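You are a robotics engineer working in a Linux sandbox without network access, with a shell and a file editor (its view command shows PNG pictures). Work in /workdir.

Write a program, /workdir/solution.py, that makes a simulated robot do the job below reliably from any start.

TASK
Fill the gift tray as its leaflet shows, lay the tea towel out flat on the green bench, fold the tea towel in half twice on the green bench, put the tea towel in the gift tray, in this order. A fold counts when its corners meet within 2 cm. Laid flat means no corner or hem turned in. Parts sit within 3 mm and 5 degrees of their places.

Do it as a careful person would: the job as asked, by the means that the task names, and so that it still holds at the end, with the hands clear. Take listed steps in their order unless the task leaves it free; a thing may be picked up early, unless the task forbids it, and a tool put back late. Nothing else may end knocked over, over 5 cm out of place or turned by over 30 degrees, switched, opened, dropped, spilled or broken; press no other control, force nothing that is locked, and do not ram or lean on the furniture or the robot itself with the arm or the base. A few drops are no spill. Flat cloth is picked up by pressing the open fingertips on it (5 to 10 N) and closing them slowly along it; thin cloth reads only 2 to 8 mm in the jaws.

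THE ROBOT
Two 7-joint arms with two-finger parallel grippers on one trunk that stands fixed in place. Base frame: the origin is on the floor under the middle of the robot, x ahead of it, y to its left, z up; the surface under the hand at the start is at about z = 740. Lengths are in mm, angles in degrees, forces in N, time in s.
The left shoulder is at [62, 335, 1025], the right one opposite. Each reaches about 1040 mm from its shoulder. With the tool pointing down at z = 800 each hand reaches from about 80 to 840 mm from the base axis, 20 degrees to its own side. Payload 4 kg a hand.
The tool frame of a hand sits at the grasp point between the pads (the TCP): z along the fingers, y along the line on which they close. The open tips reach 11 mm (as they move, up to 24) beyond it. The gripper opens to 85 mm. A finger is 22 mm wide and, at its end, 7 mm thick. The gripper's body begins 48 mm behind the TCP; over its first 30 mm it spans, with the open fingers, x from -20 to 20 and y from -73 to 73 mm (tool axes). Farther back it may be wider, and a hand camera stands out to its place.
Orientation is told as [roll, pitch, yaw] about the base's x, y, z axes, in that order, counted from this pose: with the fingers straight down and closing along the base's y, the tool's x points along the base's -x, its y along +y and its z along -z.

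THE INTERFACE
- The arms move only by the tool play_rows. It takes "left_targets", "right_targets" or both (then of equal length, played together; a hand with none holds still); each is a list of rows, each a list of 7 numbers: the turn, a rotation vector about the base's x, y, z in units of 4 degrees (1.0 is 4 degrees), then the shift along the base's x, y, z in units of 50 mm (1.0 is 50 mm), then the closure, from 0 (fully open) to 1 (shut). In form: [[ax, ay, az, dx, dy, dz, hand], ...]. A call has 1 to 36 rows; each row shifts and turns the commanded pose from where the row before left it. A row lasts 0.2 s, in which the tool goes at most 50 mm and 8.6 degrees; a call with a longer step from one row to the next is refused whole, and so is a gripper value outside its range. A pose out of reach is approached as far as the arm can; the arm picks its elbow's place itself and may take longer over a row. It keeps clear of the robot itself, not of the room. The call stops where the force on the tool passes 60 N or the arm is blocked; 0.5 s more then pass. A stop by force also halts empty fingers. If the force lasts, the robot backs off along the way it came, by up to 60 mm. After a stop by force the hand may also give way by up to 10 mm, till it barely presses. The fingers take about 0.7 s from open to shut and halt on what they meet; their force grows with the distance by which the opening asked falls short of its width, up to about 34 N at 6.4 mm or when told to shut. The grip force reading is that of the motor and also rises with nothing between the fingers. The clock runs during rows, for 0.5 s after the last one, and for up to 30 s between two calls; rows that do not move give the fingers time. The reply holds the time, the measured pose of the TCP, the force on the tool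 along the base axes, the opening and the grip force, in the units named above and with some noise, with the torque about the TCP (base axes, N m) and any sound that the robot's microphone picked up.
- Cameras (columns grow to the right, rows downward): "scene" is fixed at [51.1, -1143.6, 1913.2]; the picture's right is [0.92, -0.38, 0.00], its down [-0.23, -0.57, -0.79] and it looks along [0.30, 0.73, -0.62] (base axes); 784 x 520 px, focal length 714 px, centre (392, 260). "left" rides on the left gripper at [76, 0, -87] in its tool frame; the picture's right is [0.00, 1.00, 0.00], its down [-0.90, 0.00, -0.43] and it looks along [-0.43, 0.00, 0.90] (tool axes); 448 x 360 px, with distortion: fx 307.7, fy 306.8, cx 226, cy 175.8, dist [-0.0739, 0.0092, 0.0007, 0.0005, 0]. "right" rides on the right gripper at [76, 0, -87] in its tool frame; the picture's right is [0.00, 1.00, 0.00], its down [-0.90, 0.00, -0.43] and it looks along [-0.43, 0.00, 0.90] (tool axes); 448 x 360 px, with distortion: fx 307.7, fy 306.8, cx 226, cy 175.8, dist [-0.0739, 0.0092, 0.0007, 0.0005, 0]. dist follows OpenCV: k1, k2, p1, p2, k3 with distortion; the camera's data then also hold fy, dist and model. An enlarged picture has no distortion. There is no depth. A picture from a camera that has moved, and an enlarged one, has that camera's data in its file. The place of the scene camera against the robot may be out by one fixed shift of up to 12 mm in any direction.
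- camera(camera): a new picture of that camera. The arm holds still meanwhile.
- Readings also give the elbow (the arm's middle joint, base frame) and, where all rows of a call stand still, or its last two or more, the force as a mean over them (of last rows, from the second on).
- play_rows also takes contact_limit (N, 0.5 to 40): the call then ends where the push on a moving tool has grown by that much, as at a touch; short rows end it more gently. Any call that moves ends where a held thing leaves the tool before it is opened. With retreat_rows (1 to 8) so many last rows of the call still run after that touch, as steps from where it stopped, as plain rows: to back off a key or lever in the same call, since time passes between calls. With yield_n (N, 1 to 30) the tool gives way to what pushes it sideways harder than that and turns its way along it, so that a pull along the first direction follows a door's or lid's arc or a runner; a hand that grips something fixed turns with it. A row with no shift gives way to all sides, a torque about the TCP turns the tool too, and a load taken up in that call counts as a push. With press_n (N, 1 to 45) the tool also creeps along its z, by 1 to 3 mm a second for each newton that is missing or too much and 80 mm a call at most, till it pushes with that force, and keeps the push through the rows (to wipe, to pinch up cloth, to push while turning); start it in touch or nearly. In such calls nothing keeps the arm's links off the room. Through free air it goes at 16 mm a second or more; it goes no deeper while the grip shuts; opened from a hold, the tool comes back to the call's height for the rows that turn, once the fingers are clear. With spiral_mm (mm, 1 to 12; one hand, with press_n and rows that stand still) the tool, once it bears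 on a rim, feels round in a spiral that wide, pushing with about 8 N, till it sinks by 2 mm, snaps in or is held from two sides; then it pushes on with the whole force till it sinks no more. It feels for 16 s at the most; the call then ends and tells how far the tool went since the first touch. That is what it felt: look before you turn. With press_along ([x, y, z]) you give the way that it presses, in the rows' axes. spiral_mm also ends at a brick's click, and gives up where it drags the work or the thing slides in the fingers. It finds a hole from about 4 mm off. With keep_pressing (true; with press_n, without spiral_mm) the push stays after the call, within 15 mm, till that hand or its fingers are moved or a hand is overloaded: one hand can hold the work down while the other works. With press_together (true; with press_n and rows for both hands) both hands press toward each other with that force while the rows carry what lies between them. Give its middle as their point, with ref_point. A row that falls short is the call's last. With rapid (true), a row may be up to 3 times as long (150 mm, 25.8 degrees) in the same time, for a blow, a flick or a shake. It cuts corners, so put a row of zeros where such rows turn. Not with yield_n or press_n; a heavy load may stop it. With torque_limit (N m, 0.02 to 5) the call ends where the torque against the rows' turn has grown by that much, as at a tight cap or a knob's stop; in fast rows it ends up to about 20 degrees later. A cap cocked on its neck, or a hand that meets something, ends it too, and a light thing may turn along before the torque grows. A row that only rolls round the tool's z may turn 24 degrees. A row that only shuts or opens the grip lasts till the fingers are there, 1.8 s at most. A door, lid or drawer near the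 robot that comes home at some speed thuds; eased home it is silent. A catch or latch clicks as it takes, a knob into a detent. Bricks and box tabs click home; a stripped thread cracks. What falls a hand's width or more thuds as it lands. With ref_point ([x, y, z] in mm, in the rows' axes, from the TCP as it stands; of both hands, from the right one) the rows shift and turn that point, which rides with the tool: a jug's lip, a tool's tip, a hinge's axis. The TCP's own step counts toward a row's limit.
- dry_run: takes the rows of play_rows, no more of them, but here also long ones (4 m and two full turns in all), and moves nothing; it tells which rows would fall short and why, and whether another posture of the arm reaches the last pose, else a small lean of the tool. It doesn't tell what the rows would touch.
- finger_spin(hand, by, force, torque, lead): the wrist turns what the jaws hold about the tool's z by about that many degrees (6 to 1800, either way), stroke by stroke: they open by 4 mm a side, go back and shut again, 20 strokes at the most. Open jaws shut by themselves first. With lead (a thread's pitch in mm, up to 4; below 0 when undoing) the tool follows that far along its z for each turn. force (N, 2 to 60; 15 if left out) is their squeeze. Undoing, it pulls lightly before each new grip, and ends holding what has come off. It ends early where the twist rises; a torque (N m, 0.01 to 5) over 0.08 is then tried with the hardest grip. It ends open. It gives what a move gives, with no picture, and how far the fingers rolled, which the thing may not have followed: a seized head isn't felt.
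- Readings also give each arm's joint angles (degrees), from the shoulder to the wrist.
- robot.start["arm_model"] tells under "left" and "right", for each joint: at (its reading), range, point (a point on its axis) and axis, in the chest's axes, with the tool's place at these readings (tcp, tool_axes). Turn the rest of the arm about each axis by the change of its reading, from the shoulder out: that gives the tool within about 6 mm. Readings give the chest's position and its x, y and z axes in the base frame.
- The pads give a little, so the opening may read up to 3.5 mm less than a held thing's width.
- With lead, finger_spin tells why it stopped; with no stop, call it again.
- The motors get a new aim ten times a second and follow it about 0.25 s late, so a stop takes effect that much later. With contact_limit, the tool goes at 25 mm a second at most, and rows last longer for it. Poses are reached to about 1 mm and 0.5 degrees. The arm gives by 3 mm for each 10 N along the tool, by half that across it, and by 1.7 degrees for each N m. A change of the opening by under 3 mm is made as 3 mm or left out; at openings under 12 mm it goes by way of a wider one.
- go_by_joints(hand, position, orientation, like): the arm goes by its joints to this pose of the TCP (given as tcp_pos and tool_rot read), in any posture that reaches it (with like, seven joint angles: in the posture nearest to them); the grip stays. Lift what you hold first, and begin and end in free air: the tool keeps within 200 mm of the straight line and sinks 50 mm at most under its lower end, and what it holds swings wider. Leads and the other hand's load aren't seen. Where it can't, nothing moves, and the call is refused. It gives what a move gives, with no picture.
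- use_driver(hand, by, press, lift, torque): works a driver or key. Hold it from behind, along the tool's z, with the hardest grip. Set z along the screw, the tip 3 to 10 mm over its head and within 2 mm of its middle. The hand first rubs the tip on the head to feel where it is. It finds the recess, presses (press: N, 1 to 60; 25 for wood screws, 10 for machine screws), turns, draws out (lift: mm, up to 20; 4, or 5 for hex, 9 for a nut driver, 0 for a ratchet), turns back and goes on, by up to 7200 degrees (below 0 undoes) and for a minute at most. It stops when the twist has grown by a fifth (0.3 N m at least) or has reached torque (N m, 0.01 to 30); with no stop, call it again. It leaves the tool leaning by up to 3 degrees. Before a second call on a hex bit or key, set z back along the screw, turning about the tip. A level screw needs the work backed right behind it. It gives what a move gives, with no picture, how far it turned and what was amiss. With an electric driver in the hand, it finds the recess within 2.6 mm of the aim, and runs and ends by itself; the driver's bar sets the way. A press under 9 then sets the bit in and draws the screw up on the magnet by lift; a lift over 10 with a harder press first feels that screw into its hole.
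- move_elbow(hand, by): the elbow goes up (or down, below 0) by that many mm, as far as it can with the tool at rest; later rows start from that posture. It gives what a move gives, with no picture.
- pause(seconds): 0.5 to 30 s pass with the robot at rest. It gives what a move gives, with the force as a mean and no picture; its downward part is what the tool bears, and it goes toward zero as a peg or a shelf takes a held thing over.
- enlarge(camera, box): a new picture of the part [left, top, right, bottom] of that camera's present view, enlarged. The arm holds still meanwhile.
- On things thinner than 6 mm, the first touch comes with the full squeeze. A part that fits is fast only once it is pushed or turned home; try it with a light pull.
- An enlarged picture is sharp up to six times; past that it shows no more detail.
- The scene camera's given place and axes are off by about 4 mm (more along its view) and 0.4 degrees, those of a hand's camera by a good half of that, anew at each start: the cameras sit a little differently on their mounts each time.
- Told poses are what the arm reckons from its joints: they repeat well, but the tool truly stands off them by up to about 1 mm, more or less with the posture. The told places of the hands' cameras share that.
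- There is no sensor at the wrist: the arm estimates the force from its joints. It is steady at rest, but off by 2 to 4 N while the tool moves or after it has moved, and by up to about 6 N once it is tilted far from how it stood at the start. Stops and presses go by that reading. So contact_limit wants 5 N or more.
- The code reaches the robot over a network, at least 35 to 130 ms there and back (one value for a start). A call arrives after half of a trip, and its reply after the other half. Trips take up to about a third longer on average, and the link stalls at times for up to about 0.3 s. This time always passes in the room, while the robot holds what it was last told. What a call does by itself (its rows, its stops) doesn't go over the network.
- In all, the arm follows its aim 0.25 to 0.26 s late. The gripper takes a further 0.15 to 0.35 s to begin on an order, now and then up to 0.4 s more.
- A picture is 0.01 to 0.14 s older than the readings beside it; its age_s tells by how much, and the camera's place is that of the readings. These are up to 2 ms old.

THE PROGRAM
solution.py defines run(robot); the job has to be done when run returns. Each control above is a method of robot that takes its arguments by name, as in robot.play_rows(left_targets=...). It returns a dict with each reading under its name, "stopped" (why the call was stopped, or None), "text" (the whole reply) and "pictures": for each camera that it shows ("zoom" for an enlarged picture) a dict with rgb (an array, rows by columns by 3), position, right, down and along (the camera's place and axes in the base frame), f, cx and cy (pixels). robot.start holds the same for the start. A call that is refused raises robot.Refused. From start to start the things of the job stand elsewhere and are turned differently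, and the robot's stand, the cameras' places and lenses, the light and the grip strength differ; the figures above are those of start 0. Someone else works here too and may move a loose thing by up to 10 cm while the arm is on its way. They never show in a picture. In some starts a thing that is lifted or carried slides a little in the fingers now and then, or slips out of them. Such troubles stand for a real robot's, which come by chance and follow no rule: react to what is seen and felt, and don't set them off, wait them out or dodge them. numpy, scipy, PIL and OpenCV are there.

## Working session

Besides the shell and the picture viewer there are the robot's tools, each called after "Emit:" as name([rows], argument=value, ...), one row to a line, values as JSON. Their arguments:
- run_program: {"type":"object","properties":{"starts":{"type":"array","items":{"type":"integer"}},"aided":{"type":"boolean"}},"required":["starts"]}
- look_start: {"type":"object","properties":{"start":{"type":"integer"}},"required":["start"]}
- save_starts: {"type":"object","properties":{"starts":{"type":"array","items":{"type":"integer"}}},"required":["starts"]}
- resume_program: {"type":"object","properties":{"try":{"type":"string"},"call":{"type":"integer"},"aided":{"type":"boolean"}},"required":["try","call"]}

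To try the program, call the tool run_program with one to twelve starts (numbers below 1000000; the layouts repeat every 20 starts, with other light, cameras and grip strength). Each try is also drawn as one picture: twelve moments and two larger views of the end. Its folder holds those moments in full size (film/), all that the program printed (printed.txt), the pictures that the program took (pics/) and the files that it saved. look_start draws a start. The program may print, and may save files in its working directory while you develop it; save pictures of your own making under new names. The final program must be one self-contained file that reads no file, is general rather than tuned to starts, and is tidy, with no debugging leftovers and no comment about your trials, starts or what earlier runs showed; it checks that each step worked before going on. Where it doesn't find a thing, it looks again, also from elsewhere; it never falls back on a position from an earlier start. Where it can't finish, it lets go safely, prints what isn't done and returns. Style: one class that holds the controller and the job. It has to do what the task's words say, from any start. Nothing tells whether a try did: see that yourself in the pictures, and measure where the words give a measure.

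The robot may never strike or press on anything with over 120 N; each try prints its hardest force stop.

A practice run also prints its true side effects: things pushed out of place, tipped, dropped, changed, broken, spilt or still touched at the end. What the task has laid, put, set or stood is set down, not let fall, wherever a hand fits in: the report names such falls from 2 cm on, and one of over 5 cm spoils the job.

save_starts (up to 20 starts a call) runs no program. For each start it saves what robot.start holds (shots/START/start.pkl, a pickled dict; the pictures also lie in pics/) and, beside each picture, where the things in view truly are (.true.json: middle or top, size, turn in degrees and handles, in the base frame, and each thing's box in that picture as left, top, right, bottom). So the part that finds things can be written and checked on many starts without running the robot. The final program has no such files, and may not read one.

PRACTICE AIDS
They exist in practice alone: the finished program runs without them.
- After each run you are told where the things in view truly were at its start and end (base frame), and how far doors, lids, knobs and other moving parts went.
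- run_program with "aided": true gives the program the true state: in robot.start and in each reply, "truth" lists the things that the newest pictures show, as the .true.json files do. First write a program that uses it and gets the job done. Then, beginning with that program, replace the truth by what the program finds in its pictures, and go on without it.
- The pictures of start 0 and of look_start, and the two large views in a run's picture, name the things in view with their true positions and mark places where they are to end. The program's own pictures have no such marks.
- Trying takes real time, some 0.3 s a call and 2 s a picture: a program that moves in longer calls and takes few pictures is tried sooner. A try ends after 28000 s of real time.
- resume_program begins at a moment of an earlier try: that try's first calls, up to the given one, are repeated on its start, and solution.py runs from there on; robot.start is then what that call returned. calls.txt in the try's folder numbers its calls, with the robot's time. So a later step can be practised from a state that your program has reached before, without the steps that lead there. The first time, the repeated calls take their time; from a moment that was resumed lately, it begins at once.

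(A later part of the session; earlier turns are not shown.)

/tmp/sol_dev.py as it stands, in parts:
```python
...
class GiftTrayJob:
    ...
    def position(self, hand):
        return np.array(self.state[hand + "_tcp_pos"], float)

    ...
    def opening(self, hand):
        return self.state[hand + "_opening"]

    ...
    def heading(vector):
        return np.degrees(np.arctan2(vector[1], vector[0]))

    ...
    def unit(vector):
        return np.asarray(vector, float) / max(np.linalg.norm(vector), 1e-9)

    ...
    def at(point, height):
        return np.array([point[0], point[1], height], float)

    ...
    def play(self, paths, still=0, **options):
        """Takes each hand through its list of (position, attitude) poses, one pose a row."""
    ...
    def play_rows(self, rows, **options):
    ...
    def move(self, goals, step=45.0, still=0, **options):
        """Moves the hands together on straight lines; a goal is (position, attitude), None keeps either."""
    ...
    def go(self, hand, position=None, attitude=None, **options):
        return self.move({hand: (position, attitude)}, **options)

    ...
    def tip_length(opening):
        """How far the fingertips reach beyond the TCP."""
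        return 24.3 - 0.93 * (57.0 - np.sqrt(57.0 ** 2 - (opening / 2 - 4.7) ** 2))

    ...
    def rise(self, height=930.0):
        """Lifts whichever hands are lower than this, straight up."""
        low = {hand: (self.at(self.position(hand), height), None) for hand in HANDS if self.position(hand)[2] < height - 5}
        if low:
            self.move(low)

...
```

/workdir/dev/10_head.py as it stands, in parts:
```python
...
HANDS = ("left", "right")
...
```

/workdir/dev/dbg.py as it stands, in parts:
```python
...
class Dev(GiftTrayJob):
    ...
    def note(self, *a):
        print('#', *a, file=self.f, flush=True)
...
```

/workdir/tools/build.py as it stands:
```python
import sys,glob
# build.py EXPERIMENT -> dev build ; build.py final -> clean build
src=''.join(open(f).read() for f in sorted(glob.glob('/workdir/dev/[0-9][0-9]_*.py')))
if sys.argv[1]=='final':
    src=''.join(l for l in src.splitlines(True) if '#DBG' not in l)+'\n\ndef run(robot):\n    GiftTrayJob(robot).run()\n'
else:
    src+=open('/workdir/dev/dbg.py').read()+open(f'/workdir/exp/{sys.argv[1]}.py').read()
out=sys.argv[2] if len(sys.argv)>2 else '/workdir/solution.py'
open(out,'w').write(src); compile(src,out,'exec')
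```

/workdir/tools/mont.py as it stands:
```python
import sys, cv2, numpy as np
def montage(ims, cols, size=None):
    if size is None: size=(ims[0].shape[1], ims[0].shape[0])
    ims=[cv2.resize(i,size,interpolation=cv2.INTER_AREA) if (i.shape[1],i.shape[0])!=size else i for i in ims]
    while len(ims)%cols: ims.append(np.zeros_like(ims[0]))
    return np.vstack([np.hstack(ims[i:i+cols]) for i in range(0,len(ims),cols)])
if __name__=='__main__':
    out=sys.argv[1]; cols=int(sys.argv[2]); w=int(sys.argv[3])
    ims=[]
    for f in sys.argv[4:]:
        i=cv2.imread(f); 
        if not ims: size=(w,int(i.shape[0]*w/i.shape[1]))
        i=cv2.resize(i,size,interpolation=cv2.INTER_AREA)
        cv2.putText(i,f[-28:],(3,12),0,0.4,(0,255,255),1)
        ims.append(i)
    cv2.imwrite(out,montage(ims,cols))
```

View /workdir/view/a.png

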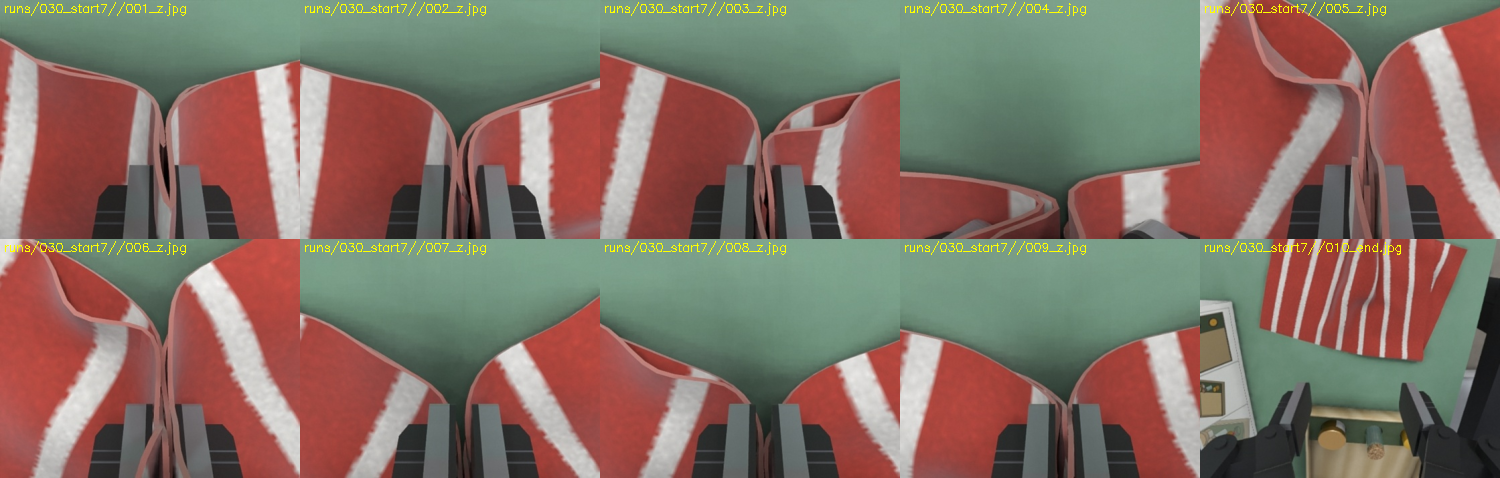

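```bash
cd /workdir && cat >> dev/dbg.py <<'E'
def _variant(self):
    import os, random
    for k in range(40):
        try: os.mkdir(f'/workdir/tmp_v/{k}'); return k
        except FileExistsError: continue
        except Exception as e: self.note('R no shared dir', e); break
    return random.randrange(100, 200)
Dev.variant = _variant
E
cat > exp/f2.py <<'E'
def experiment(j):
    j.resume(); v=j.variant(); j.note('R variant',v,time.strftime('%H:%M:%S'))
    c=j.corners(); A,B,C,D=c[:,:2]
    f=j.unit(B+C-A-D); e=np.array([-f[1],f[0]]); m=(A+B+C+D)/4; y=j.heading(e)
    j.move({'left':(j.at(m+190*e,830),(y+180,0,0)),'right':(j.at(m+15*e,830),(y,0,0))})
    if v%2==0:
        j.mpinch({'left':(m+190*e,y+180)},w=80,force=10,n=8)
        c2=j.snap('first',('right',)); j.note('R moved',(c2-c)[:,:2]@f,(c2-c)[:,:2]@e)
        j.mpinch({'right':(m+25*e,y)},w=76,force=15,n=8)
    else:
        j.mpinch({'left':(m+190*e,y+180),'right':(m+25*e,y)},w=80,force=17,n=8)
    c2=j.snap('pinched',('right',)); j.note('R moved',(c2-c)[:,:2]@f,(c2-c)[:,:2]@e,[j.opening(h) for h in HANDS])
    j.by(HANDS,j.at(0*f,170),step=20)
    j.lean_to(HANDS,f,25,j.at(-150*f,0),step=25,still=2)
    j.snap('up',('right',)); j.note('R',[j.opening(h) for h in HANDS])
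    j.lay(HANDS,f,130,774,1.1)
    j.let_go(HANDS,f); j.rise(900)
    j.move({'left':((450,250,1000),None),'right':((450,-40,980),(90,0,0))},still=2)
    c=j.snap('fold2',('right',)); j.note('FOLD2',j.n,j.spread(c))
E
python3 tools/build.py f2; rm -rf tmp_v; mkdir -m 777 tmp_v
cat > tools/res.sh <<'E'
#!/bin/bash
# res.sh [runs] [cols] [width]: result lines + montage of the newest runs
cd /workdir; ds=$(ls -d runs/*/ | tail -${1:-1}); pics=""
for d in $ds; do echo $d $(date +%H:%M) calls $(wc -l < $d/calls.txt)
grep -e '^# R ' -e 'TRUE' -e FOLD -e reach -e 'left the' -e leant -e Error -e REFUSED -e 'real time' $d/log.txt | cut -c1-200; pics="$pics $(ls $d*.jpg 2>/dev/null)"; done
python3 tools/mont.py view/a.png ${2:-4} ${3:-400} $pics
E
```

```text
(no output)
```

Emit:
resume_program(try="029_start7", call=311, aided=true)

```text
start 7: the program ran to its end; ended at 449 s after 24 calls; force stops 0; side effects: none; picture: runs/031_start7/film.png
truly, at the start (base frame, mm): gift tray middle [419.0, 304.0, 755.0], turned -96.0 degrees; candle tin middle [538.0, 96.0, 761.0], turned -69.0 degrees; match jar middle [608.0, 135.0, 769.0], turned -74.0 degrees; beeswax votive middle [452.0, 69.0, 765.0], turned 117.0 degrees; tin lid middle [286.0, 15.0, 746.0], turned -87.0 degrees; jar cork middle [370.0, 39.0, 751.0], turned 32.0 degrees; tea towel middle [380.0, -123.0, 761.0], its own corners [[476.0, -21.0, 751.0], [485.0, -76.0, 746.0], [312.0, -248.0, 741.0], [407.0, -42.0, 762.0]], 21% lying open; green bench top [588.0, -244.0, 740.0], turned -90.0 degrees; gift tray top [422.0, 342.0, 744.0], turned -96.0 degrees; gift tray leaflet middle [761.0, 136.0, 873.0], turned -94.0 degrees
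truly, at the end (base frame, mm): gift tray middle [419.0, 304.0, 755.0], turned -96.0 degrees; candle tin middle [491.0, 201.0, 769.0], turned -69.0 degrees; match jar middle [406.0, 209.0, 777.0], turned -74.0 degrees; beeswax votive middle [325.0, 217.0, 773.0], turned 117.0 degrees; tin lid middle [491.0, 201.0, 787.0], turned -87.0 degrees; jar cork middle [406.0, 209.0, 808.0], turned 32.0 degrees; tea towel middle [427.0, -65.0, 744.0], its own corners [[323.0, -160.0, 742.0], [363.0, -159.0, 741.0], [374.0, -165.0, 741.0], [368.0, -176.0, 741.0]], 30% lying open; green bench top [588.0, -244.0, 740.0], turned -90.0 degrees; gift tray top [423.0, 342.0, 744.0], turned -96.0 degrees; gift tray leaflet middle [761.0, 136.0, 873.0], turned -94.0 degrees
```

Emit:
resume_program(try="029_start7", call=311, aided=true)

```text
start 7: the program ran to its end; ended at 463 s after 17 calls; force stops 1, the hardest at 62 N; side effects: none; picture: runs/032_start7/film.png
truly, at the start (base frame, mm): gift tray middle [419.0, 304.0, 755.0], turned -96.0 degrees; candle tin middle [538.0, 96.0, 761.0], turned -69.0 degrees; match jar middle [608.0, 135.0, 769.0], turned -74.0 degrees; beeswax votive middle [452.0, 69.0, 765.0], turned 117.0 degrees; tin lid middle [286.0, 15.0, 746.0], turned -87.0 degrees; jar cork middle [370.0, 39.0, 751.0], turned 32.0 degrees; tea towel middle [380.0, -123.0, 761.0], its own corners [[476.0, -21.0, 751.0], [485.0, -76.0, 746.0], [312.0, -248.0, 741.0], [407.0, -42.0, 762.0]], 21% lying open; green bench top [588.0, -244.0, 740.0], turned -90.0 degrees; gift tray top [422.0, 342.0, 744.0], turned -96.0 degrees; gift tray leaflet middle [761.0, 136.0, 873.0], turned -94.0 degrees
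truly, at the end (base frame, mm): gift tray middle [419.0, 304.0, 755.0], turned -96.0 degrees; candle tin middle [491.0, 201.0, 769.0], turned -69.0 degrees; match jar middle [406.0, 209.0, 777.0], turned -74.0 degrees; beeswax votive middle [325.0, 217.0, 773.0], turned 117.0 degrees; tin lid middle [491.0, 201.0, 787.0], turned -87.0 degrees; jar cork middle [406.0, 209.0, 808.0], turned 32.0 degrees; tea towel middle [282.0, -54.0, 720.0], its own corners [[227.0, -160.0, 632.0], [411.0, -141.0, 741.0], [411.0, -147.0, 748.0], [227.0, -161.0, 638.0]], 32% lying open; green bench top [588.0, -244.0, 740.0], turned -90.0 degrees; gift tray top [423.0, 342.0, 744.0], turned -96.0 degrees; gift tray leaflet middle [761.0, 136.0, 873.0], turned -94.0 degrees
```

```bash
cd /workdir && tools/res.sh 2 4 380
```

```text
runs/031_start7/ 20:18 calls 335
# R variant 0 20:07:29
# TRUE towel [[286, -139, 741], [574, -150, 741], [582, -151, 749], [294, -145, 742]] 0.44 774.0
# R moved [ 2.5 -3.4 -3.4  1.5] [25.1 19.9 22.9 24. ]
# TRUE towel [[307, -153, 741], [547, -164, 741], [548, -168, 748], [332, -163, 741]] 0.4 778.0
# R moved [ 23.8 -30.1 -37.1  39.9] [11.4  5.4  5.3  6.7] [7.9, 4.0]
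# TRUE towel [[256, -160, 759], [279, -158, 794], [289, -163, 795], [269, -173, 808]] 0.08 936.0
# R [3.6, 4.0]
# TRUE towel [[323, -160, 742], [363, -159, 741], [374, -165, 741], [368, -176, 741]] 0.3 760.0
# FOLD2 24 [40.  12.5 47.8 12.5 51.3 17.7]
# real time 222
runs/032_start7/ 20:18 calls 328
# R variant 1 20:12:20
# TRUE towel [[314, -165, 741], [547, -168, 741], [554, -170, 748], [329, -171, 742]] 0.4 779.0
# R moved [ 31.  -30.  -31.1  37. ] [-0.4  1.4  3.4 -1.3] [4.0, 88.0]
[10 t452]  L p[437.0 21.2 807.1] a[-91 0 0] F[0.3 -1.0 -1.7] o3.6 g24.5 j3=22 j7=-110 ey=108 R p[435.0 -144.0 772.6] a[89 0 0] F[-1.1 -1.6 1.5] o20.4 g5.9 j3=-2 j7=-121 ey=-224 stopped in row 3 (right
# TRUE towel [[211, -131, 675], [391, -150, 741], [392, -155, 748], [216, -139, 694]] 0.31 812.0
# R [3.6, 4.0]
# TRUE towel [[227, -160, 632], [411, -141, 741], [411, -147, 748], [227, -161, 638]] 0.32 764.0
# FOLD2 17 [214.7 214.8   6.1   9.2 217.9 211.8]
# real time 308
```

View /workdir/view/a.png

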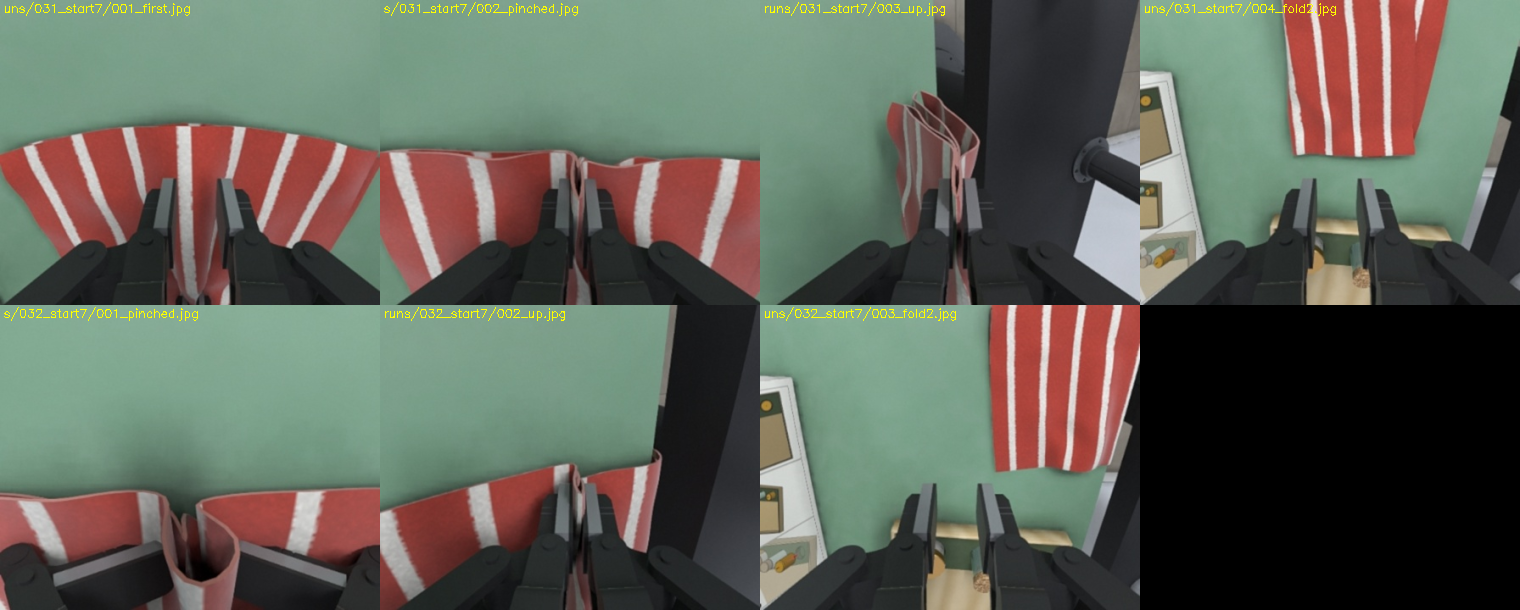

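```bash
cd /workdir && ls runs/*/*hang* runs/*/*_up.jpg 2>/dev/null | tr '\n' ' '; for d in runs/01[6-9]_* runs/02[0-8]_*; do echo $d $(ls $d/*.jpg | xargs -n1 basename | sed 's/.jpg//;s/^..._//' | tr '\n' ' '); grep -h -e 'moved' -e FOLD $d/log.txt | tr '\n' ';' | cut -c1-330; echo; done
```

```text
runs/009_start7/004_hang.jpg runs/009_start7/005_hang.jpg runs/009_start7/006_hang.jpg runs/016_start7/010_hang.jpg runs/017_start7/010_hang.jpg runs/018_start7/003_up.jpg runs/018_start7/007_up.jpg runs/020_start7/002_up.jpg runs/020_start7/004_up.jpg runs/020_start7/006_up.jpg runs/022_start7/002_up.jpg runs/023_start7/002_up.jpg runs/023_start7/004_up.jpg runs/023_start7/006_up.jpg runs/023_start7/008_up.jpg runs/023_start7/010_up.jpg runs/024_start7/002_up.jpg runs/024_start7/004_up.jpg runs/024_start7/006_up.jpg runs/024_start7/008_up.jpg runs/027_start7/003_up.jpg runs/028_start7/003_up.jpg runs/029_start7/004_up.jpg runs/031_start7/003_up.jpg runs/032_start7/002_up.jpg runs/016_start7 pinched pinched over over fold1 pinched over fold2 pinched hang
# FOLD1 16;# FOLD2 29;

runs/017_start7 pinched pinched over over fold1 pinched over fold2 pinched hang
# FOLD1 16;# FOLD2 29;

runs/018_start7 pinched pinched up down fold1 pinched up down fold2
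# FOLD1 20 [-3. 17.] [12. 10.];

runs/019_start7 n n n n n n
# moved 3 (12, 0) 767.6 [-1.3, -0.8, 3.5] top [11.  1.  2.] bottom [11.  2.  0.];# moved 7 (0, 12) 767.7 [-1.5, -0.7, 6.6] top [0. 6. 1.] bottom [0. 5. 1.];# moved 1.5 (-12, 0) 770.0 [0.4, -0.6, -0.8] top [0. 0. 0.] bottom [0. 0. 0.];# moved 15 (12, 0) 766.0 [-5.4, 0.0, 16.0] top [12.  1.  0.] bottom [12.  1. -1.];# moved 0 (-12

runs/020_start7 p up p up p up
# moved [-29. -43.  38.  30.];# moved [-58. -84.  86.  79.] 4.0;# moved [-25. -24.  28.  28.];# moved [-60. -59.  77.  78.] 3.6;# moved [-10. -10.  27.  34.];# moved [-56. -56.  97.  87.] 3.6;

runs/021_start7 pinched over side open ironed fold2

runs/022_start7 pinched up down fold2
# moved [-25. -26.  32.  28.];# FOLD2 19;

runs/023_start7 p up p up p up p up p up
# moved 54 [-24. -24.  23.  19.];# moved [-26. -31.  29.  20.] 2.4;# moved 42 [ 0.  0. 14. 15.];# moved [0. 0. 8. 8.] 1.2;# moved 30 [3. 4. 0. 0.];# moved [7. 7. 0. 0.] 0.0;# moved 62 [ 0.  0. 19. 18.];# moved [  0.   0.  25. -15.] 12.0;# moved 48 [ 0. -8.  7. -6.];# moved [ 12. -25.   4.  -6.] 2.4;

runs/024_start7 p up p up p up p up
# moved 62 [-26. -25.  32.  22.];# moved [-42. -45.  72.  41.] 3.6 [(4.8, 6.8), (3.6, 4.2), (3.6, 3.6), (3.6, 3.2), (3.6, 3.9)];# moved 72 [ 0.  0. 18. 22.];# moved [ 0.  0. 54. 20.] 12.4 [(12.8, 22.0), (12.4, 22.0), (12.4, 21.6), (12.4, 21.3), (12.4, 21.6)];# moved 84 [-17. -16.   0.   1.];# moved [-49. -20.   0.   1.] 3.1 [(3.

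runs/025_start7 z z z z z z z z z z z z
# moved [  5. -19.   4. -19.  -1.  18.   1.   6.] 2.4;# moved [-5. 18. -8. -4. 11. 13.  7. 13.] 2.4;

runs/026_start7 p p p p p p p p p p p p p p

runs/027_start7 fold1 pinched up down fold2
# FOLD1 15 [-56.   7.] [-10.  21.];# moved [-36. -35.  32.  32.];# FOLD2 33 [63.2 18.5 26.9 56.4 40.3 66. ];

runs/028_start7 fold1 pinched up down fold2
# FOLD1 17 [-17.   3.] [-5. -4.];# moved [-27. -30.  23.  25.];# FOLD2 35 [72.  12.8 41.1 39.7 53.8 45.2];
```

```bash
cd /workdir && python3 tools/mont.py view/a.png 5 320 runs/017_start7/00[5-9]*.jpg runs/017_start7/010*.jpg runs/022_start7/00[2-4]*.jpg runs/021_start7/00[2-6]*.jpg runs/028_start7/00[2-5]*.jpg; grep TRUE runs/017_start7/log.txt | tail -6;  grep TRUE runs/021_start7/log.txt; cat exp/d4.py
```

```text
# TRUE towel [[302, 119, 741], [283, 95, 741], [265, -303, 741], [294, -308, 741]] 0.5 757.0
# TRUE towel [[305, 109, 741], [285, 86, 741], [272, -316, 748], [301, -312, 746]] 0.48 764.0
# TRUE towel [[307, 105, 741], [284, 85, 743], [287, 62, 766], [320, 59, 754]] 0.24 782.0
# TRUE towel [[306, 105, 741], [282, 85, 743], [287, 130, 744], [329, 116, 774]] 0.26 774.0
# TRUE towel [[307, 92, 741], [282, 75, 744], [295, 118, 747], [325, 92, 768]] 0.26 778.0
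# TRUE towel [[302, 14, 800], [299, 28, 806], [330, 52, 792], [347, 64, 831]] 0.09 1018.0
# TRUE towel [[439, 98, 741], [442, 81, 748], [399, -332, 756], [436, -320, 752]] 0.5 764.0
# TRUE towel [[449, 153, 741], [449, 136, 749], [400, 50, 784], [472, -113, 741]] 0.34 784.0
# TRUE towel [[448, 153, 741], [449, 136, 749], [400, 48, 784], [472, -113, 741]] 0.34 784.0
# TRUE towel [[446, 147, 741], [447, 130, 749], [404, 45, 785], [472, -120, 742]] 0.34 785.0
# TRUE towel [[446, 147, 741], [447, 131, 748], [441, 81, 748], [472, -120, 742]] 0.34 771.0
# TRUE towel [[446, 147, 741], [447, 131, 748], [441, 81, 748], [472, -120, 742]] 0.34 771.0
def experiment(j):
    j.resume()
    R=['right']
    A,B,C,D=j.corners()[:,:2]
    g=j.unit(A+B-C-D); s=np.array([g[1],-g[0]])
    if s[0]>0: s=-s
    j.hpinch({'right':((C+D)/2+50*s,g,j.heading(g)+90,36,26,0)}); j.settle('right')
    A,B,C,D=j.snap('pinched',('right',))[:,:2]
    j.carry({'right':(A+B)/2+50*s-15*g},115,774)
    j.snap('over',('right',))
    j.go('left',(380,250,900),(90,40,0),still=2); j.snap('side',('left',))
    j.set_opening(R,18)
    j.snap('open',('left',))
    j.shift('right',j.at(40*g,0),step=8)
    j.snap('ironed',('left',))
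    j.rise(900)
    j.move({'left':((430,250,1000),(90,0,0)),'right':((380,-20,1000),(-90,20,0))},still=2)
    c=j.snap('fold2',('right',))
```

View /workdir/view/a.png

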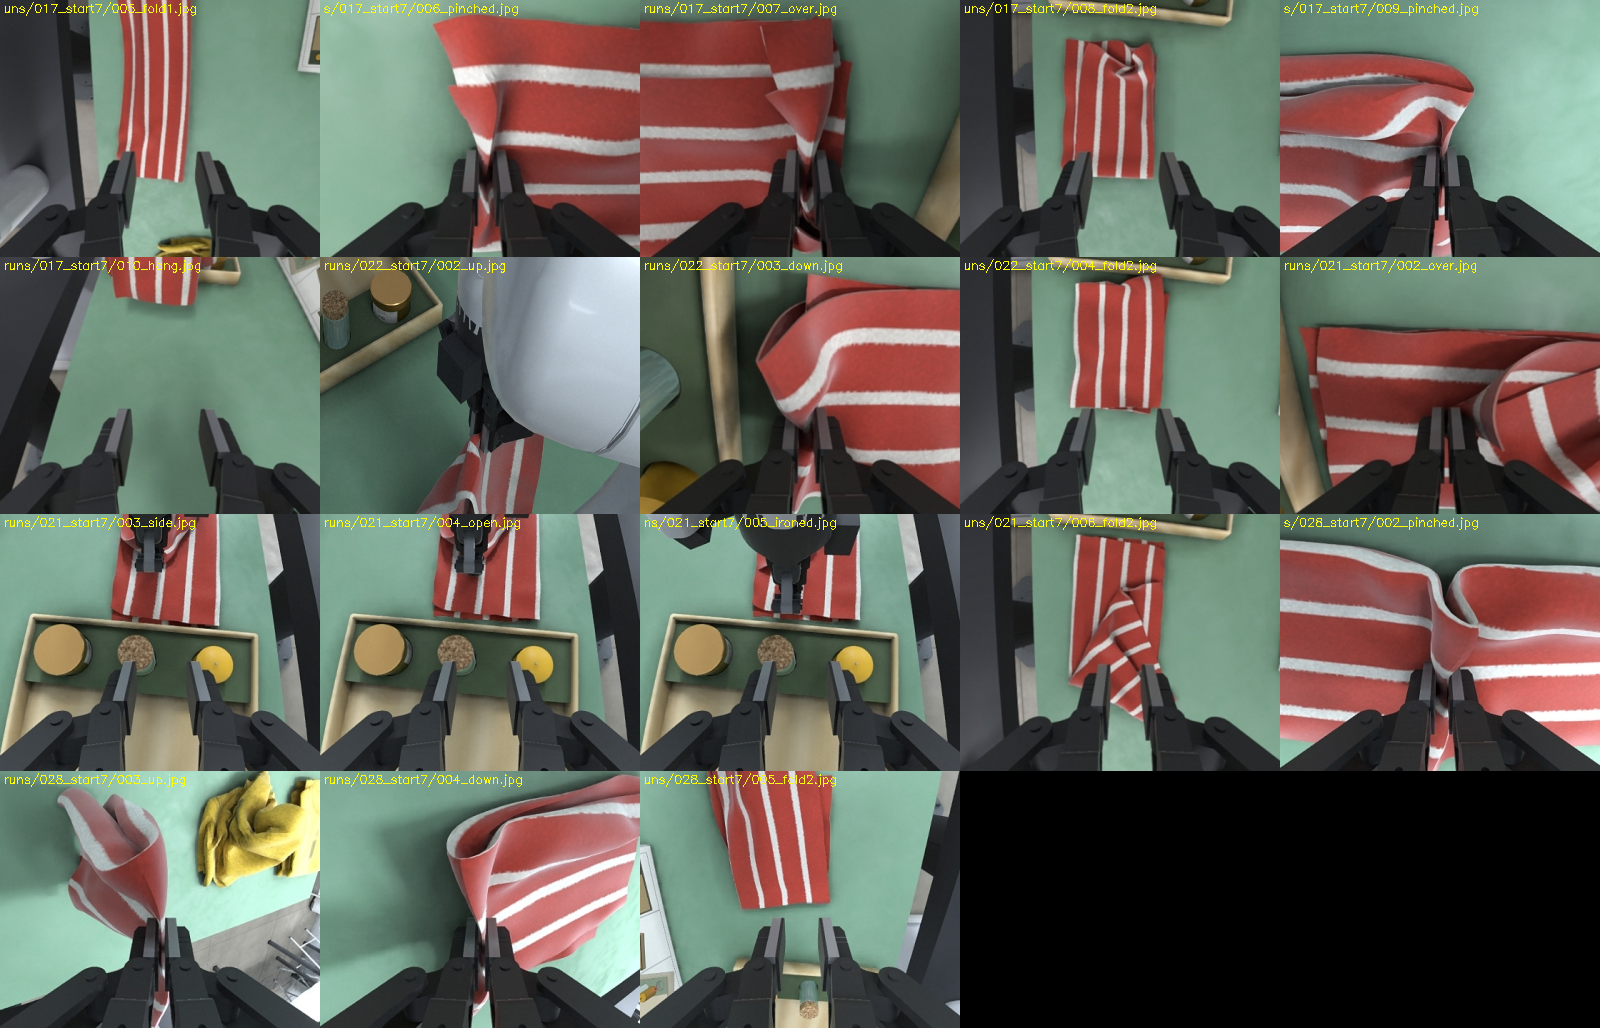

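```bash
cd /workdir && cat >> dev/dbg.py <<'E'
def _touch(self, goals, w=85.0, force=7):
    for h in goals: self.closure[h] = 1 - w / 85
    self.move({h: (self.at(g[0], max(815.0, self.position(h)[2])), (g[1], *(g[2:] or (0, 0)))) for h, g in goals.items()})
    self.move({h: (self.at(g[0], 780.0), None) for h, g in goals.items()}, still=1)
    self.move({h: (self.at(g[0], 744.0 + self.tip_length(w)), None) for h, g in goals.items()}, step=12)
    self.play({h: [] for h in goals}, still=3, press_n=force)
Dev.touch = _touch
def _close(self, hands, ws, force=7, **k):
    for h in hands: self.closure[h] = 1 - ws[-1] / 85
    self.play_rows({h: [[0.0] * 6 + [1 - b / 85] for b in ws] for h in hands}, press_n=force, **k)
Dev.close = _close
E
cat > exp/f3.py <<'E'
def experiment(j):
    j.resume()
    c=j.corners(); A,B,C,D=c[:,:2]
    f=j.unit(B+C-A-D); e=np.array([-f[1],f[0]]); m=(A+B+C+D)/4; y=j.heading(e)
    j.touch({'left':(m+190*e,y+180),'right':(m+24*e,y)},85,9)
    w=85
    for w2 in (72,58,44,32,22,14,0):
        j.close(HANDS,[(w+w2)/2,w2,w2,w2],9,keep_pressing=True); w=w2
        j.zoom('right',box=(124,100,324,300)); c2=np.array(j.truth['tea towel']['own_corners'])
        j.note('R',w2,(c2-c)[:,:2]@f,[j.opening(h) for h in HANDS],j.position('right')[2],j.state['right_wrist_force'])
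    j.by(HANDS,(0,0,15),step=8,still=2)
    j.zoom('right',box=(124,100,324,300)); c2=np.array(j.truth['tea towel']['own_corners'])
    j.note('R up',(c2-c)[:,:2]@f,[j.opening(h) for h in HANDS])
E
python3 tools/build.py f3
```

```text
(no output)
```

Emit:
resume_program(try="029_start7", call=311, aided=true)

```text
start 7: the program ran to its end; ended at 427 s after 21 calls; force stops 0; side effects: gift towel is still touched; picture: runs/033_start7/film.png
truly, at the start (base frame, mm): gift tray middle [419.0, 304.0, 755.0], turned -96.0 degrees; candle tin middle [538.0, 96.0, 761.0], turned -69.0 degrees; match jar middle [608.0, 135.0, 769.0], turned -74.0 degrees; beeswax votive middle [452.0, 69.0, 765.0], turned 117.0 degrees; tin lid middle [286.0, 15.0, 746.0], turned -87.0 degrees; jar cork middle [370.0, 39.0, 751.0], turned 32.0 degrees; tea towel middle [380.0, -123.0, 761.0], its own corners [[476.0, -21.0, 751.0], [485.0, -76.0, 746.0], [312.0, -248.0, 741.0], [407.0, -42.0, 762.0]], 21% lying open; green bench top [588.0, -244.0, 740.0], turned -90.0 degrees; gift tray top [422.0, 342.0, 744.0], turned -96.0 degrees; gift tray leaflet middle [761.0, 136.0, 873.0], turned -94.0 degrees
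truly, at the end (base frame, mm): gift tray middle [419.0, 304.0, 755.0], turned -96.0 degrees; candle tin middle [491.0, 201.0, 769.0], turned -69.0 degrees; match jar middle [406.0, 209.0, 777.0], turned -74.0 degrees; beeswax votive middle [325.0, 217.0, 773.0], turned 117.0 degrees; tin lid middle [491.0, 201.0, 787.0], turned -87.0 degrees; jar cork middle [406.0, 209.0, 808.0], turned 32.0 degrees; tea towel middle [436.0, -65.0, 749.0], its own corners [[306.0, -149.0, 741.0], [542.0, -168.0, 741.0], [542.0, -173.0, 747.0], [325.0, -157.0, 742.0]], 39% lying open; green bench top [588.0, -244.0, 740.0], turned -90.0 degrees; gift tray top [423.0, 342.0, 744.0], turned -96.0 degrees; gift tray leaflet middle [761.0, 136.0, 873.0], turned -94.0 degrees
```

```bash
cd /workdir && tools/res.sh 1 4 400
```

```text
runs/033_start7/ 20:27 calls 332
# R 72 [ 8. -5. -6.  7.] [72.5, 73.2] 757.6 [-1.9, 1.9, 9.6]
# R 58 [ 16. -12. -13.  15.] [57.1, 56.4] 762.3 [-0.8, -0.1, 7.9]
# R 44 [ 22. -19. -19.  22.] [42.0, 43.6] 764.5 [-0.6, -1.7, 8.8]
# R 32 [ 27. -21. -26.  28.] [31.2, 32.4] 765.8 [-2.5, -0.4, 9.5]
# R 22 [ 28. -25. -32.  30.] [21.1, 20.8] 766.5 [0.4, 0.7, 9.1]
# R 14 [ 32. -27. -35.  35.] [14.4, 15.6] 766.7 [0.3, 0.2, 7.8]
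# R 0 [ 32.  -29.1 -37.   36.9] [7.6, 6.8] 766.8 [-2.4, 0.6, 8.7]
# R up [ 22.7 -35.  -43.   32.8] [5.2, 4.8]
# real time 124
```

View /workdir/view/a.png

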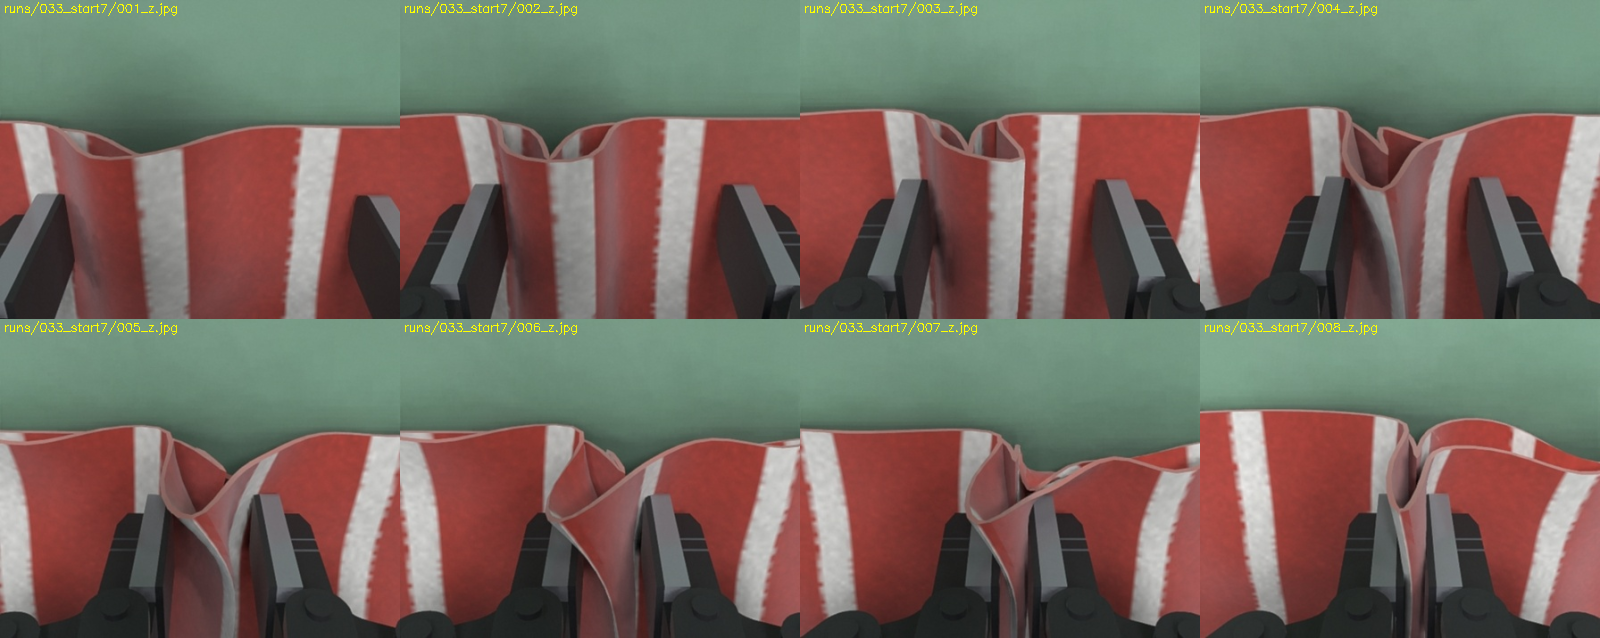

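```bash
cd /workdir && cat >> dev/dbg.py <<'E'
def _shut(self, hands, w, n=6):
    for h in hands: self.closure[h] = 1.0
    self.play_rows({h: [[0.0] * 6 + [1 - b / 85] for b in np.r_[np.linspace(w, 8, n), 0, 0, 0, 0]] for h in hands})
Dev.shut = _shut
def _tc(self): return np.array(self.truth['tea towel']['own_corners'])
Dev.tc = _tc
E
cat > exp/f4.py <<'E'
def experiment(j):
    j.resume(); L=['left']; R=['right']
    c=j.corners(); A,B,C,D=c[:,:2]
    f=j.unit(B+C-A-D); e=np.array([-f[1],f[0]]); m=(A+B+C+D)/4; y=j.heading(e)
    j.go('right',j.at(m-10*e,850),(y,0,0))
    j.touch({'left':(m+192*e,y+180)},85,8); j.close(L,np.r_[np.linspace(85,8,9),0,0,0,0],8)
    j.by(L,(0,0,70),step=15,still=2)
    c2=j.snap('fin',R); j.note('R',(c2-c)[:,:2]@f,(c2-c)[:,:2]@e,j.opening('left'))
    j.closure['right']=1-56/85
    j.go('right',j.at(m+70*e,810),(y,15,0),still=2); j.zoom('right',box=(124,100,324,300))
    j.go('right',j.at(m+75*e,773),(y,15,0),step=10,still=1); j.zoom('right',box=(124,100,324,300))
    j.shut(R,56); j.zoom('right',box=(124,100,324,300)); c2=j.tc()
    j.note('R clamp',(c2-c)[:,:2]@f,(c2-c)[:,:2]@e,[j.opening(h) for h in HANDS])
    j.move({'left':(j.at(j.position('left'),930),None),'right':(j.at(j.position('right')[:2]-18*e,930),(y,0,0))},step=15,still=2)
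    j.snap('up',R); j.note('R',[j.opening(h) for h in HANDS])
    j.lean_to(HANDS,f,25,j.at(-110*f,0),step=25,still=2)
    j.lay(HANDS,f,130,774,1.1)
    j.let_go(HANDS,f); j.rise(900)
    j.move({'left':((450,250,1000),None),'right':((450,30,980),(90,0,0))},still=2)
    c=j.snap('fold2',('right',)); j.note('FOLD2',j.n,j.spread(c))
E
python3 tools/build.py f4
```

```text
(no output)
```

Emit:
resume_program(try="029_start7", call=311, aided=true)

```text
start 7: the program ran to its end; ended at 447 s after 23 calls; force stops 0; side effects: none; picture: runs/034_start7/film.png
truly, at the start (base frame, mm): gift tray middle [419.0, 304.0, 755.0], turned -96.0 degrees; candle tin middle [538.0, 96.0, 761.0], turned -69.0 degrees; match jar middle [608.0, 135.0, 769.0], turned -74.0 degrees; beeswax votive middle [452.0, 69.0, 765.0], turned 117.0 degrees; tin lid middle [286.0, 15.0, 746.0], turned -87.0 degrees; jar cork middle [370.0, 39.0, 751.0], turned 32.0 degrees; tea towel middle [380.0, -123.0, 761.0], its own corners [[476.0, -21.0, 751.0], [485.0, -76.0, 746.0], [312.0, -248.0, 741.0], [407.0, -42.0, 762.0]], 21% lying open; green bench top [588.0, -244.0, 740.0], turned -90.0 degrees; gift tray top [422.0, 342.0, 744.0], turned -96.0 degrees; gift tray leaflet middle [761.0, 136.0, 873.0], turned -94.0 degrees
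truly, at the end (base frame, mm): gift tray middle [419.0, 304.0, 755.0], turned -96.0 degrees; candle tin middle [491.0, 201.0, 769.0], turned -69.0 degrees; match jar middle [406.0, 209.0, 777.0], turned -74.0 degrees; beeswax votive middle [325.0, 217.0, 773.0], turned 117.0 degrees; tin lid middle [491.0, 201.0, 787.0], turned -87.0 degrees; jar cork middle [406.0, 209.0, 808.0], turned 32.0 degrees; tea towel middle [446.0, -15.0, 758.0], its own corners [[348.0, -60.0, 741.0], [437.0, 1.0, 741.0], [457.0, 14.0, 741.0], [394.0, -87.0, 757.0]], 16% lying open; green bench top [588.0, -244.0, 740.0], turned -90.0 degrees; gift tray top [423.0, 342.0, 744.0], turned -96.0 degrees; gift tray leaflet middle [761.0, 136.0, 873.0], turned -94.0 degrees
```

```bash
cd /workdir && tools/res.sh 1 3 420
```

```text
runs/034_start7/ 20:35 calls 334
# TRUE towel [[296, -114, 741], [568, -118, 741], [576, -118, 749], [304, -120, 742]] 0.38 839.0
# R [ 12.1 -10.  -10.   11.1] [50.2 51.8 55.8 49.2] 4.3
[10 t426]  R p[434.7 -131.6 826.6] a[89 9 0] F[-1.2 -0.6 -0.1] o56.9 g0.2 j3=2 j7=-131 ey=-199 right hand out of reach, approached as far as the arm can: row 2 (row 2: the arm would meet the other arm
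[12 t427]  R p[434.7 -131.2 825.8] a[89 9 0] F[-0.7 -2.6 0.6] o56.4 g0.1 j3=2 j7=-131 ey=-197 right hand out of reach, approached as far as the arm can: row 1 (row 1: the arm would meet the other arm;
# R clamp [ 12.1 -10.  -10.   11.1] [50.2 51.8 55.8 49.2] [4.3, 0.0]
# TRUE towel [[356, -26, 741], [490, -38, 741], [503, -44, 741], [366, -35, 741]] 0.12 937.0
# R [4.3, 0.0]
# TRUE towel [[348, -60, 741], [437, 1, 741], [457, 14, 741], [394, -87, 757]] 0.16 799.0
# FOLD2 23 [107.9 120.1  55.7  23.9 131.7  99.2]
# real time 177
```

View /workdir/view/a.png

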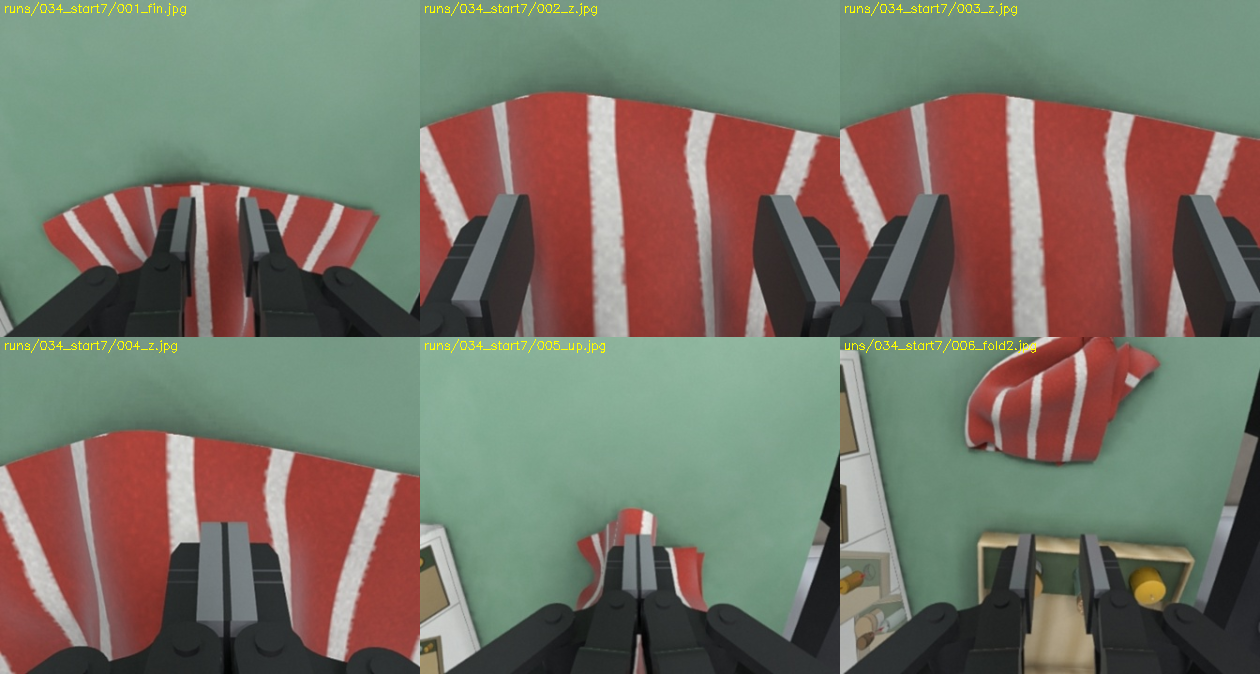

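```bash
cd /workdir && cat > exp/f4.py <<'E'
def experiment(j):
    j.resume(); L=['left']; R=['right']
    c=j.corners(); A,B,C,D=c[:,:2]
    f=j.unit(B+C-A-D); e=np.array([-f[1],f[0]]); m=(A+B+C+D)/4; y=j.heading(e)
    j.go('right',j.at(m-30*e,850),(y,-15,0))
    j.touch({'left':(m+192*e,y+180)},85,8); j.close(L,np.r_[np.linspace(85,8,9),0,0,0,0],8)
    j.by(L,(0,0,90),step=15,still=2)
    j.closure['right']=1-72/85
    j.go('right',j.at(m-10*e,800),(y,-15,0),still=2); j.zoom('right',box=(84,130,364,355))
    j.go('right',j.at(m+62*e,800),(y,-15,0),step=20)
    j.go('right',j.at(m+62*e,772),(y,-15,0),step=10,still=1); j.zoom('right',box=(124,100,324,300))
    j.shut(R,72); j.zoom('right',box=(124,100,324,300)); c2=j.tc()
    j.note('R clamp',(c2-c)[:,:2]@f,(c2-c)[:,:2]@e,[j.opening(h) for h in HANDS])
    j.move({'left':(j.at(j.position('left'),930),None),'right':(j.at(j.position('right')[:2]-20*e,930),(y,-5,0))},step=15,still=2)
    j.snap('up',R); j.note('R',[j.opening(h) for h in HANDS])
    j.lean_to(HANDS,f,25,j.at(-110*f,0),step=25,still=2)
    j.lay(HANDS,f,130,774,1.1)
    j.let_go(HANDS,f); j.rise(900)
    j.move({'left':((450,250,1000),None),'right':((450,30,980),(90,0,0))},still=2)
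    c=j.snap('fold2',('right',)); j.note('FOLD2',j.n,j.spread(c))
E
python3 tools/build.py f4
```

```text
(no output)
```

Emit:
resume_program(try="029_start7", call=311, aided=true)

```text
start 7: the program ran to its end; ended at 470 s after 23 calls; force stops 0; side effects: none; picture: runs/035_start7/film.png
truly, at the start (base frame, mm): gift tray middle [419.0, 304.0, 755.0], turned -96.0 degrees; candle tin middle [538.0, 96.0, 761.0], turned -69.0 degrees; match jar middle [608.0, 135.0, 769.0], turned -74.0 degrees; beeswax votive middle [452.0, 69.0, 765.0], turned 117.0 degrees; tin lid middle [286.0, 15.0, 746.0], turned -87.0 degrees; jar cork middle [370.0, 39.0, 751.0], turned 32.0 degrees; tea towel middle [380.0, -123.0, 761.0], its own corners [[476.0, -21.0, 751.0], [485.0, -76.0, 746.0], [312.0, -248.0, 741.0], [407.0, -42.0, 762.0]], 21% lying open; green bench top [588.0, -244.0, 740.0], turned -90.0 degrees; gift tray top [422.0, 342.0, 744.0], turned -96.0 degrees; gift tray leaflet middle [761.0, 136.0, 873.0], turned -94.0 degrees
truly, at the end (base frame, mm): gift tray middle [419.0, 304.0, 755.0], turned -96.0 degrees; candle tin middle [491.0, 201.0, 769.0], turned -69.0 degrees; match jar middle [406.0, 209.0, 777.0], turned -74.0 degrees; beeswax votive middle [325.0, 217.0, 773.0], turned 117.0 degrees; tin lid middle [491.0, 201.0, 787.0], turned -87.0 degrees; jar cork middle [406.0, 209.0, 808.0], turned 32.0 degrees; tea towel middle [479.0, -62.0, 746.0], its own corners [[385.0, -153.0, 741.0], [425.0, -164.0, 746.0], [432.0, -170.0, 741.0], [412.0, -149.0, 745.0]], 28% lying open; green bench top [588.0, -244.0, 740.0], turned -90.0 degrees; gift tray top [423.0, 342.0, 744.0], turned -96.0 degrees; gift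 tray leaflet middle [761.0, 136.0, 873.0], turned -94.0 degrees
```

```bash
cd /workdir && tools/res.sh 1 3 420
```

```text
runs/035_start7/ 20:42 calls 334
# R clamp [ 30.8 -58.  -60.   42.8] [65.6 51.9 51.9 62.8] [4.3, 4.8]
# TRUE towel [[415, -143, 773], [436, -149, 809], [444, -162, 812], [419, -136, 800]] 0.1 947.0
# R [4.3, 4.3]
[21 t467]  L p[575.2 21.5 892.3] a[-91 0 -25] F[1.8 -1.1 -0.6] o20.4 g0.1 j3=-13 j7=-119 ey=166 R p[574.1 -127.2 900.2] a[89 0 25] F[-2.6 -0.4 -0.3] o19.6 g0.1 j3=3 j7=-107 ey=-223 left hand out of re
# TRUE towel [[385, -153, 741], [425, -164, 746], [432, -170, 741], [412, -149, 745]] 0.28 766.0
# FOLD2 23 [41.8 29.3 27.6 10.5 50.  19.9]
# real time 287
```

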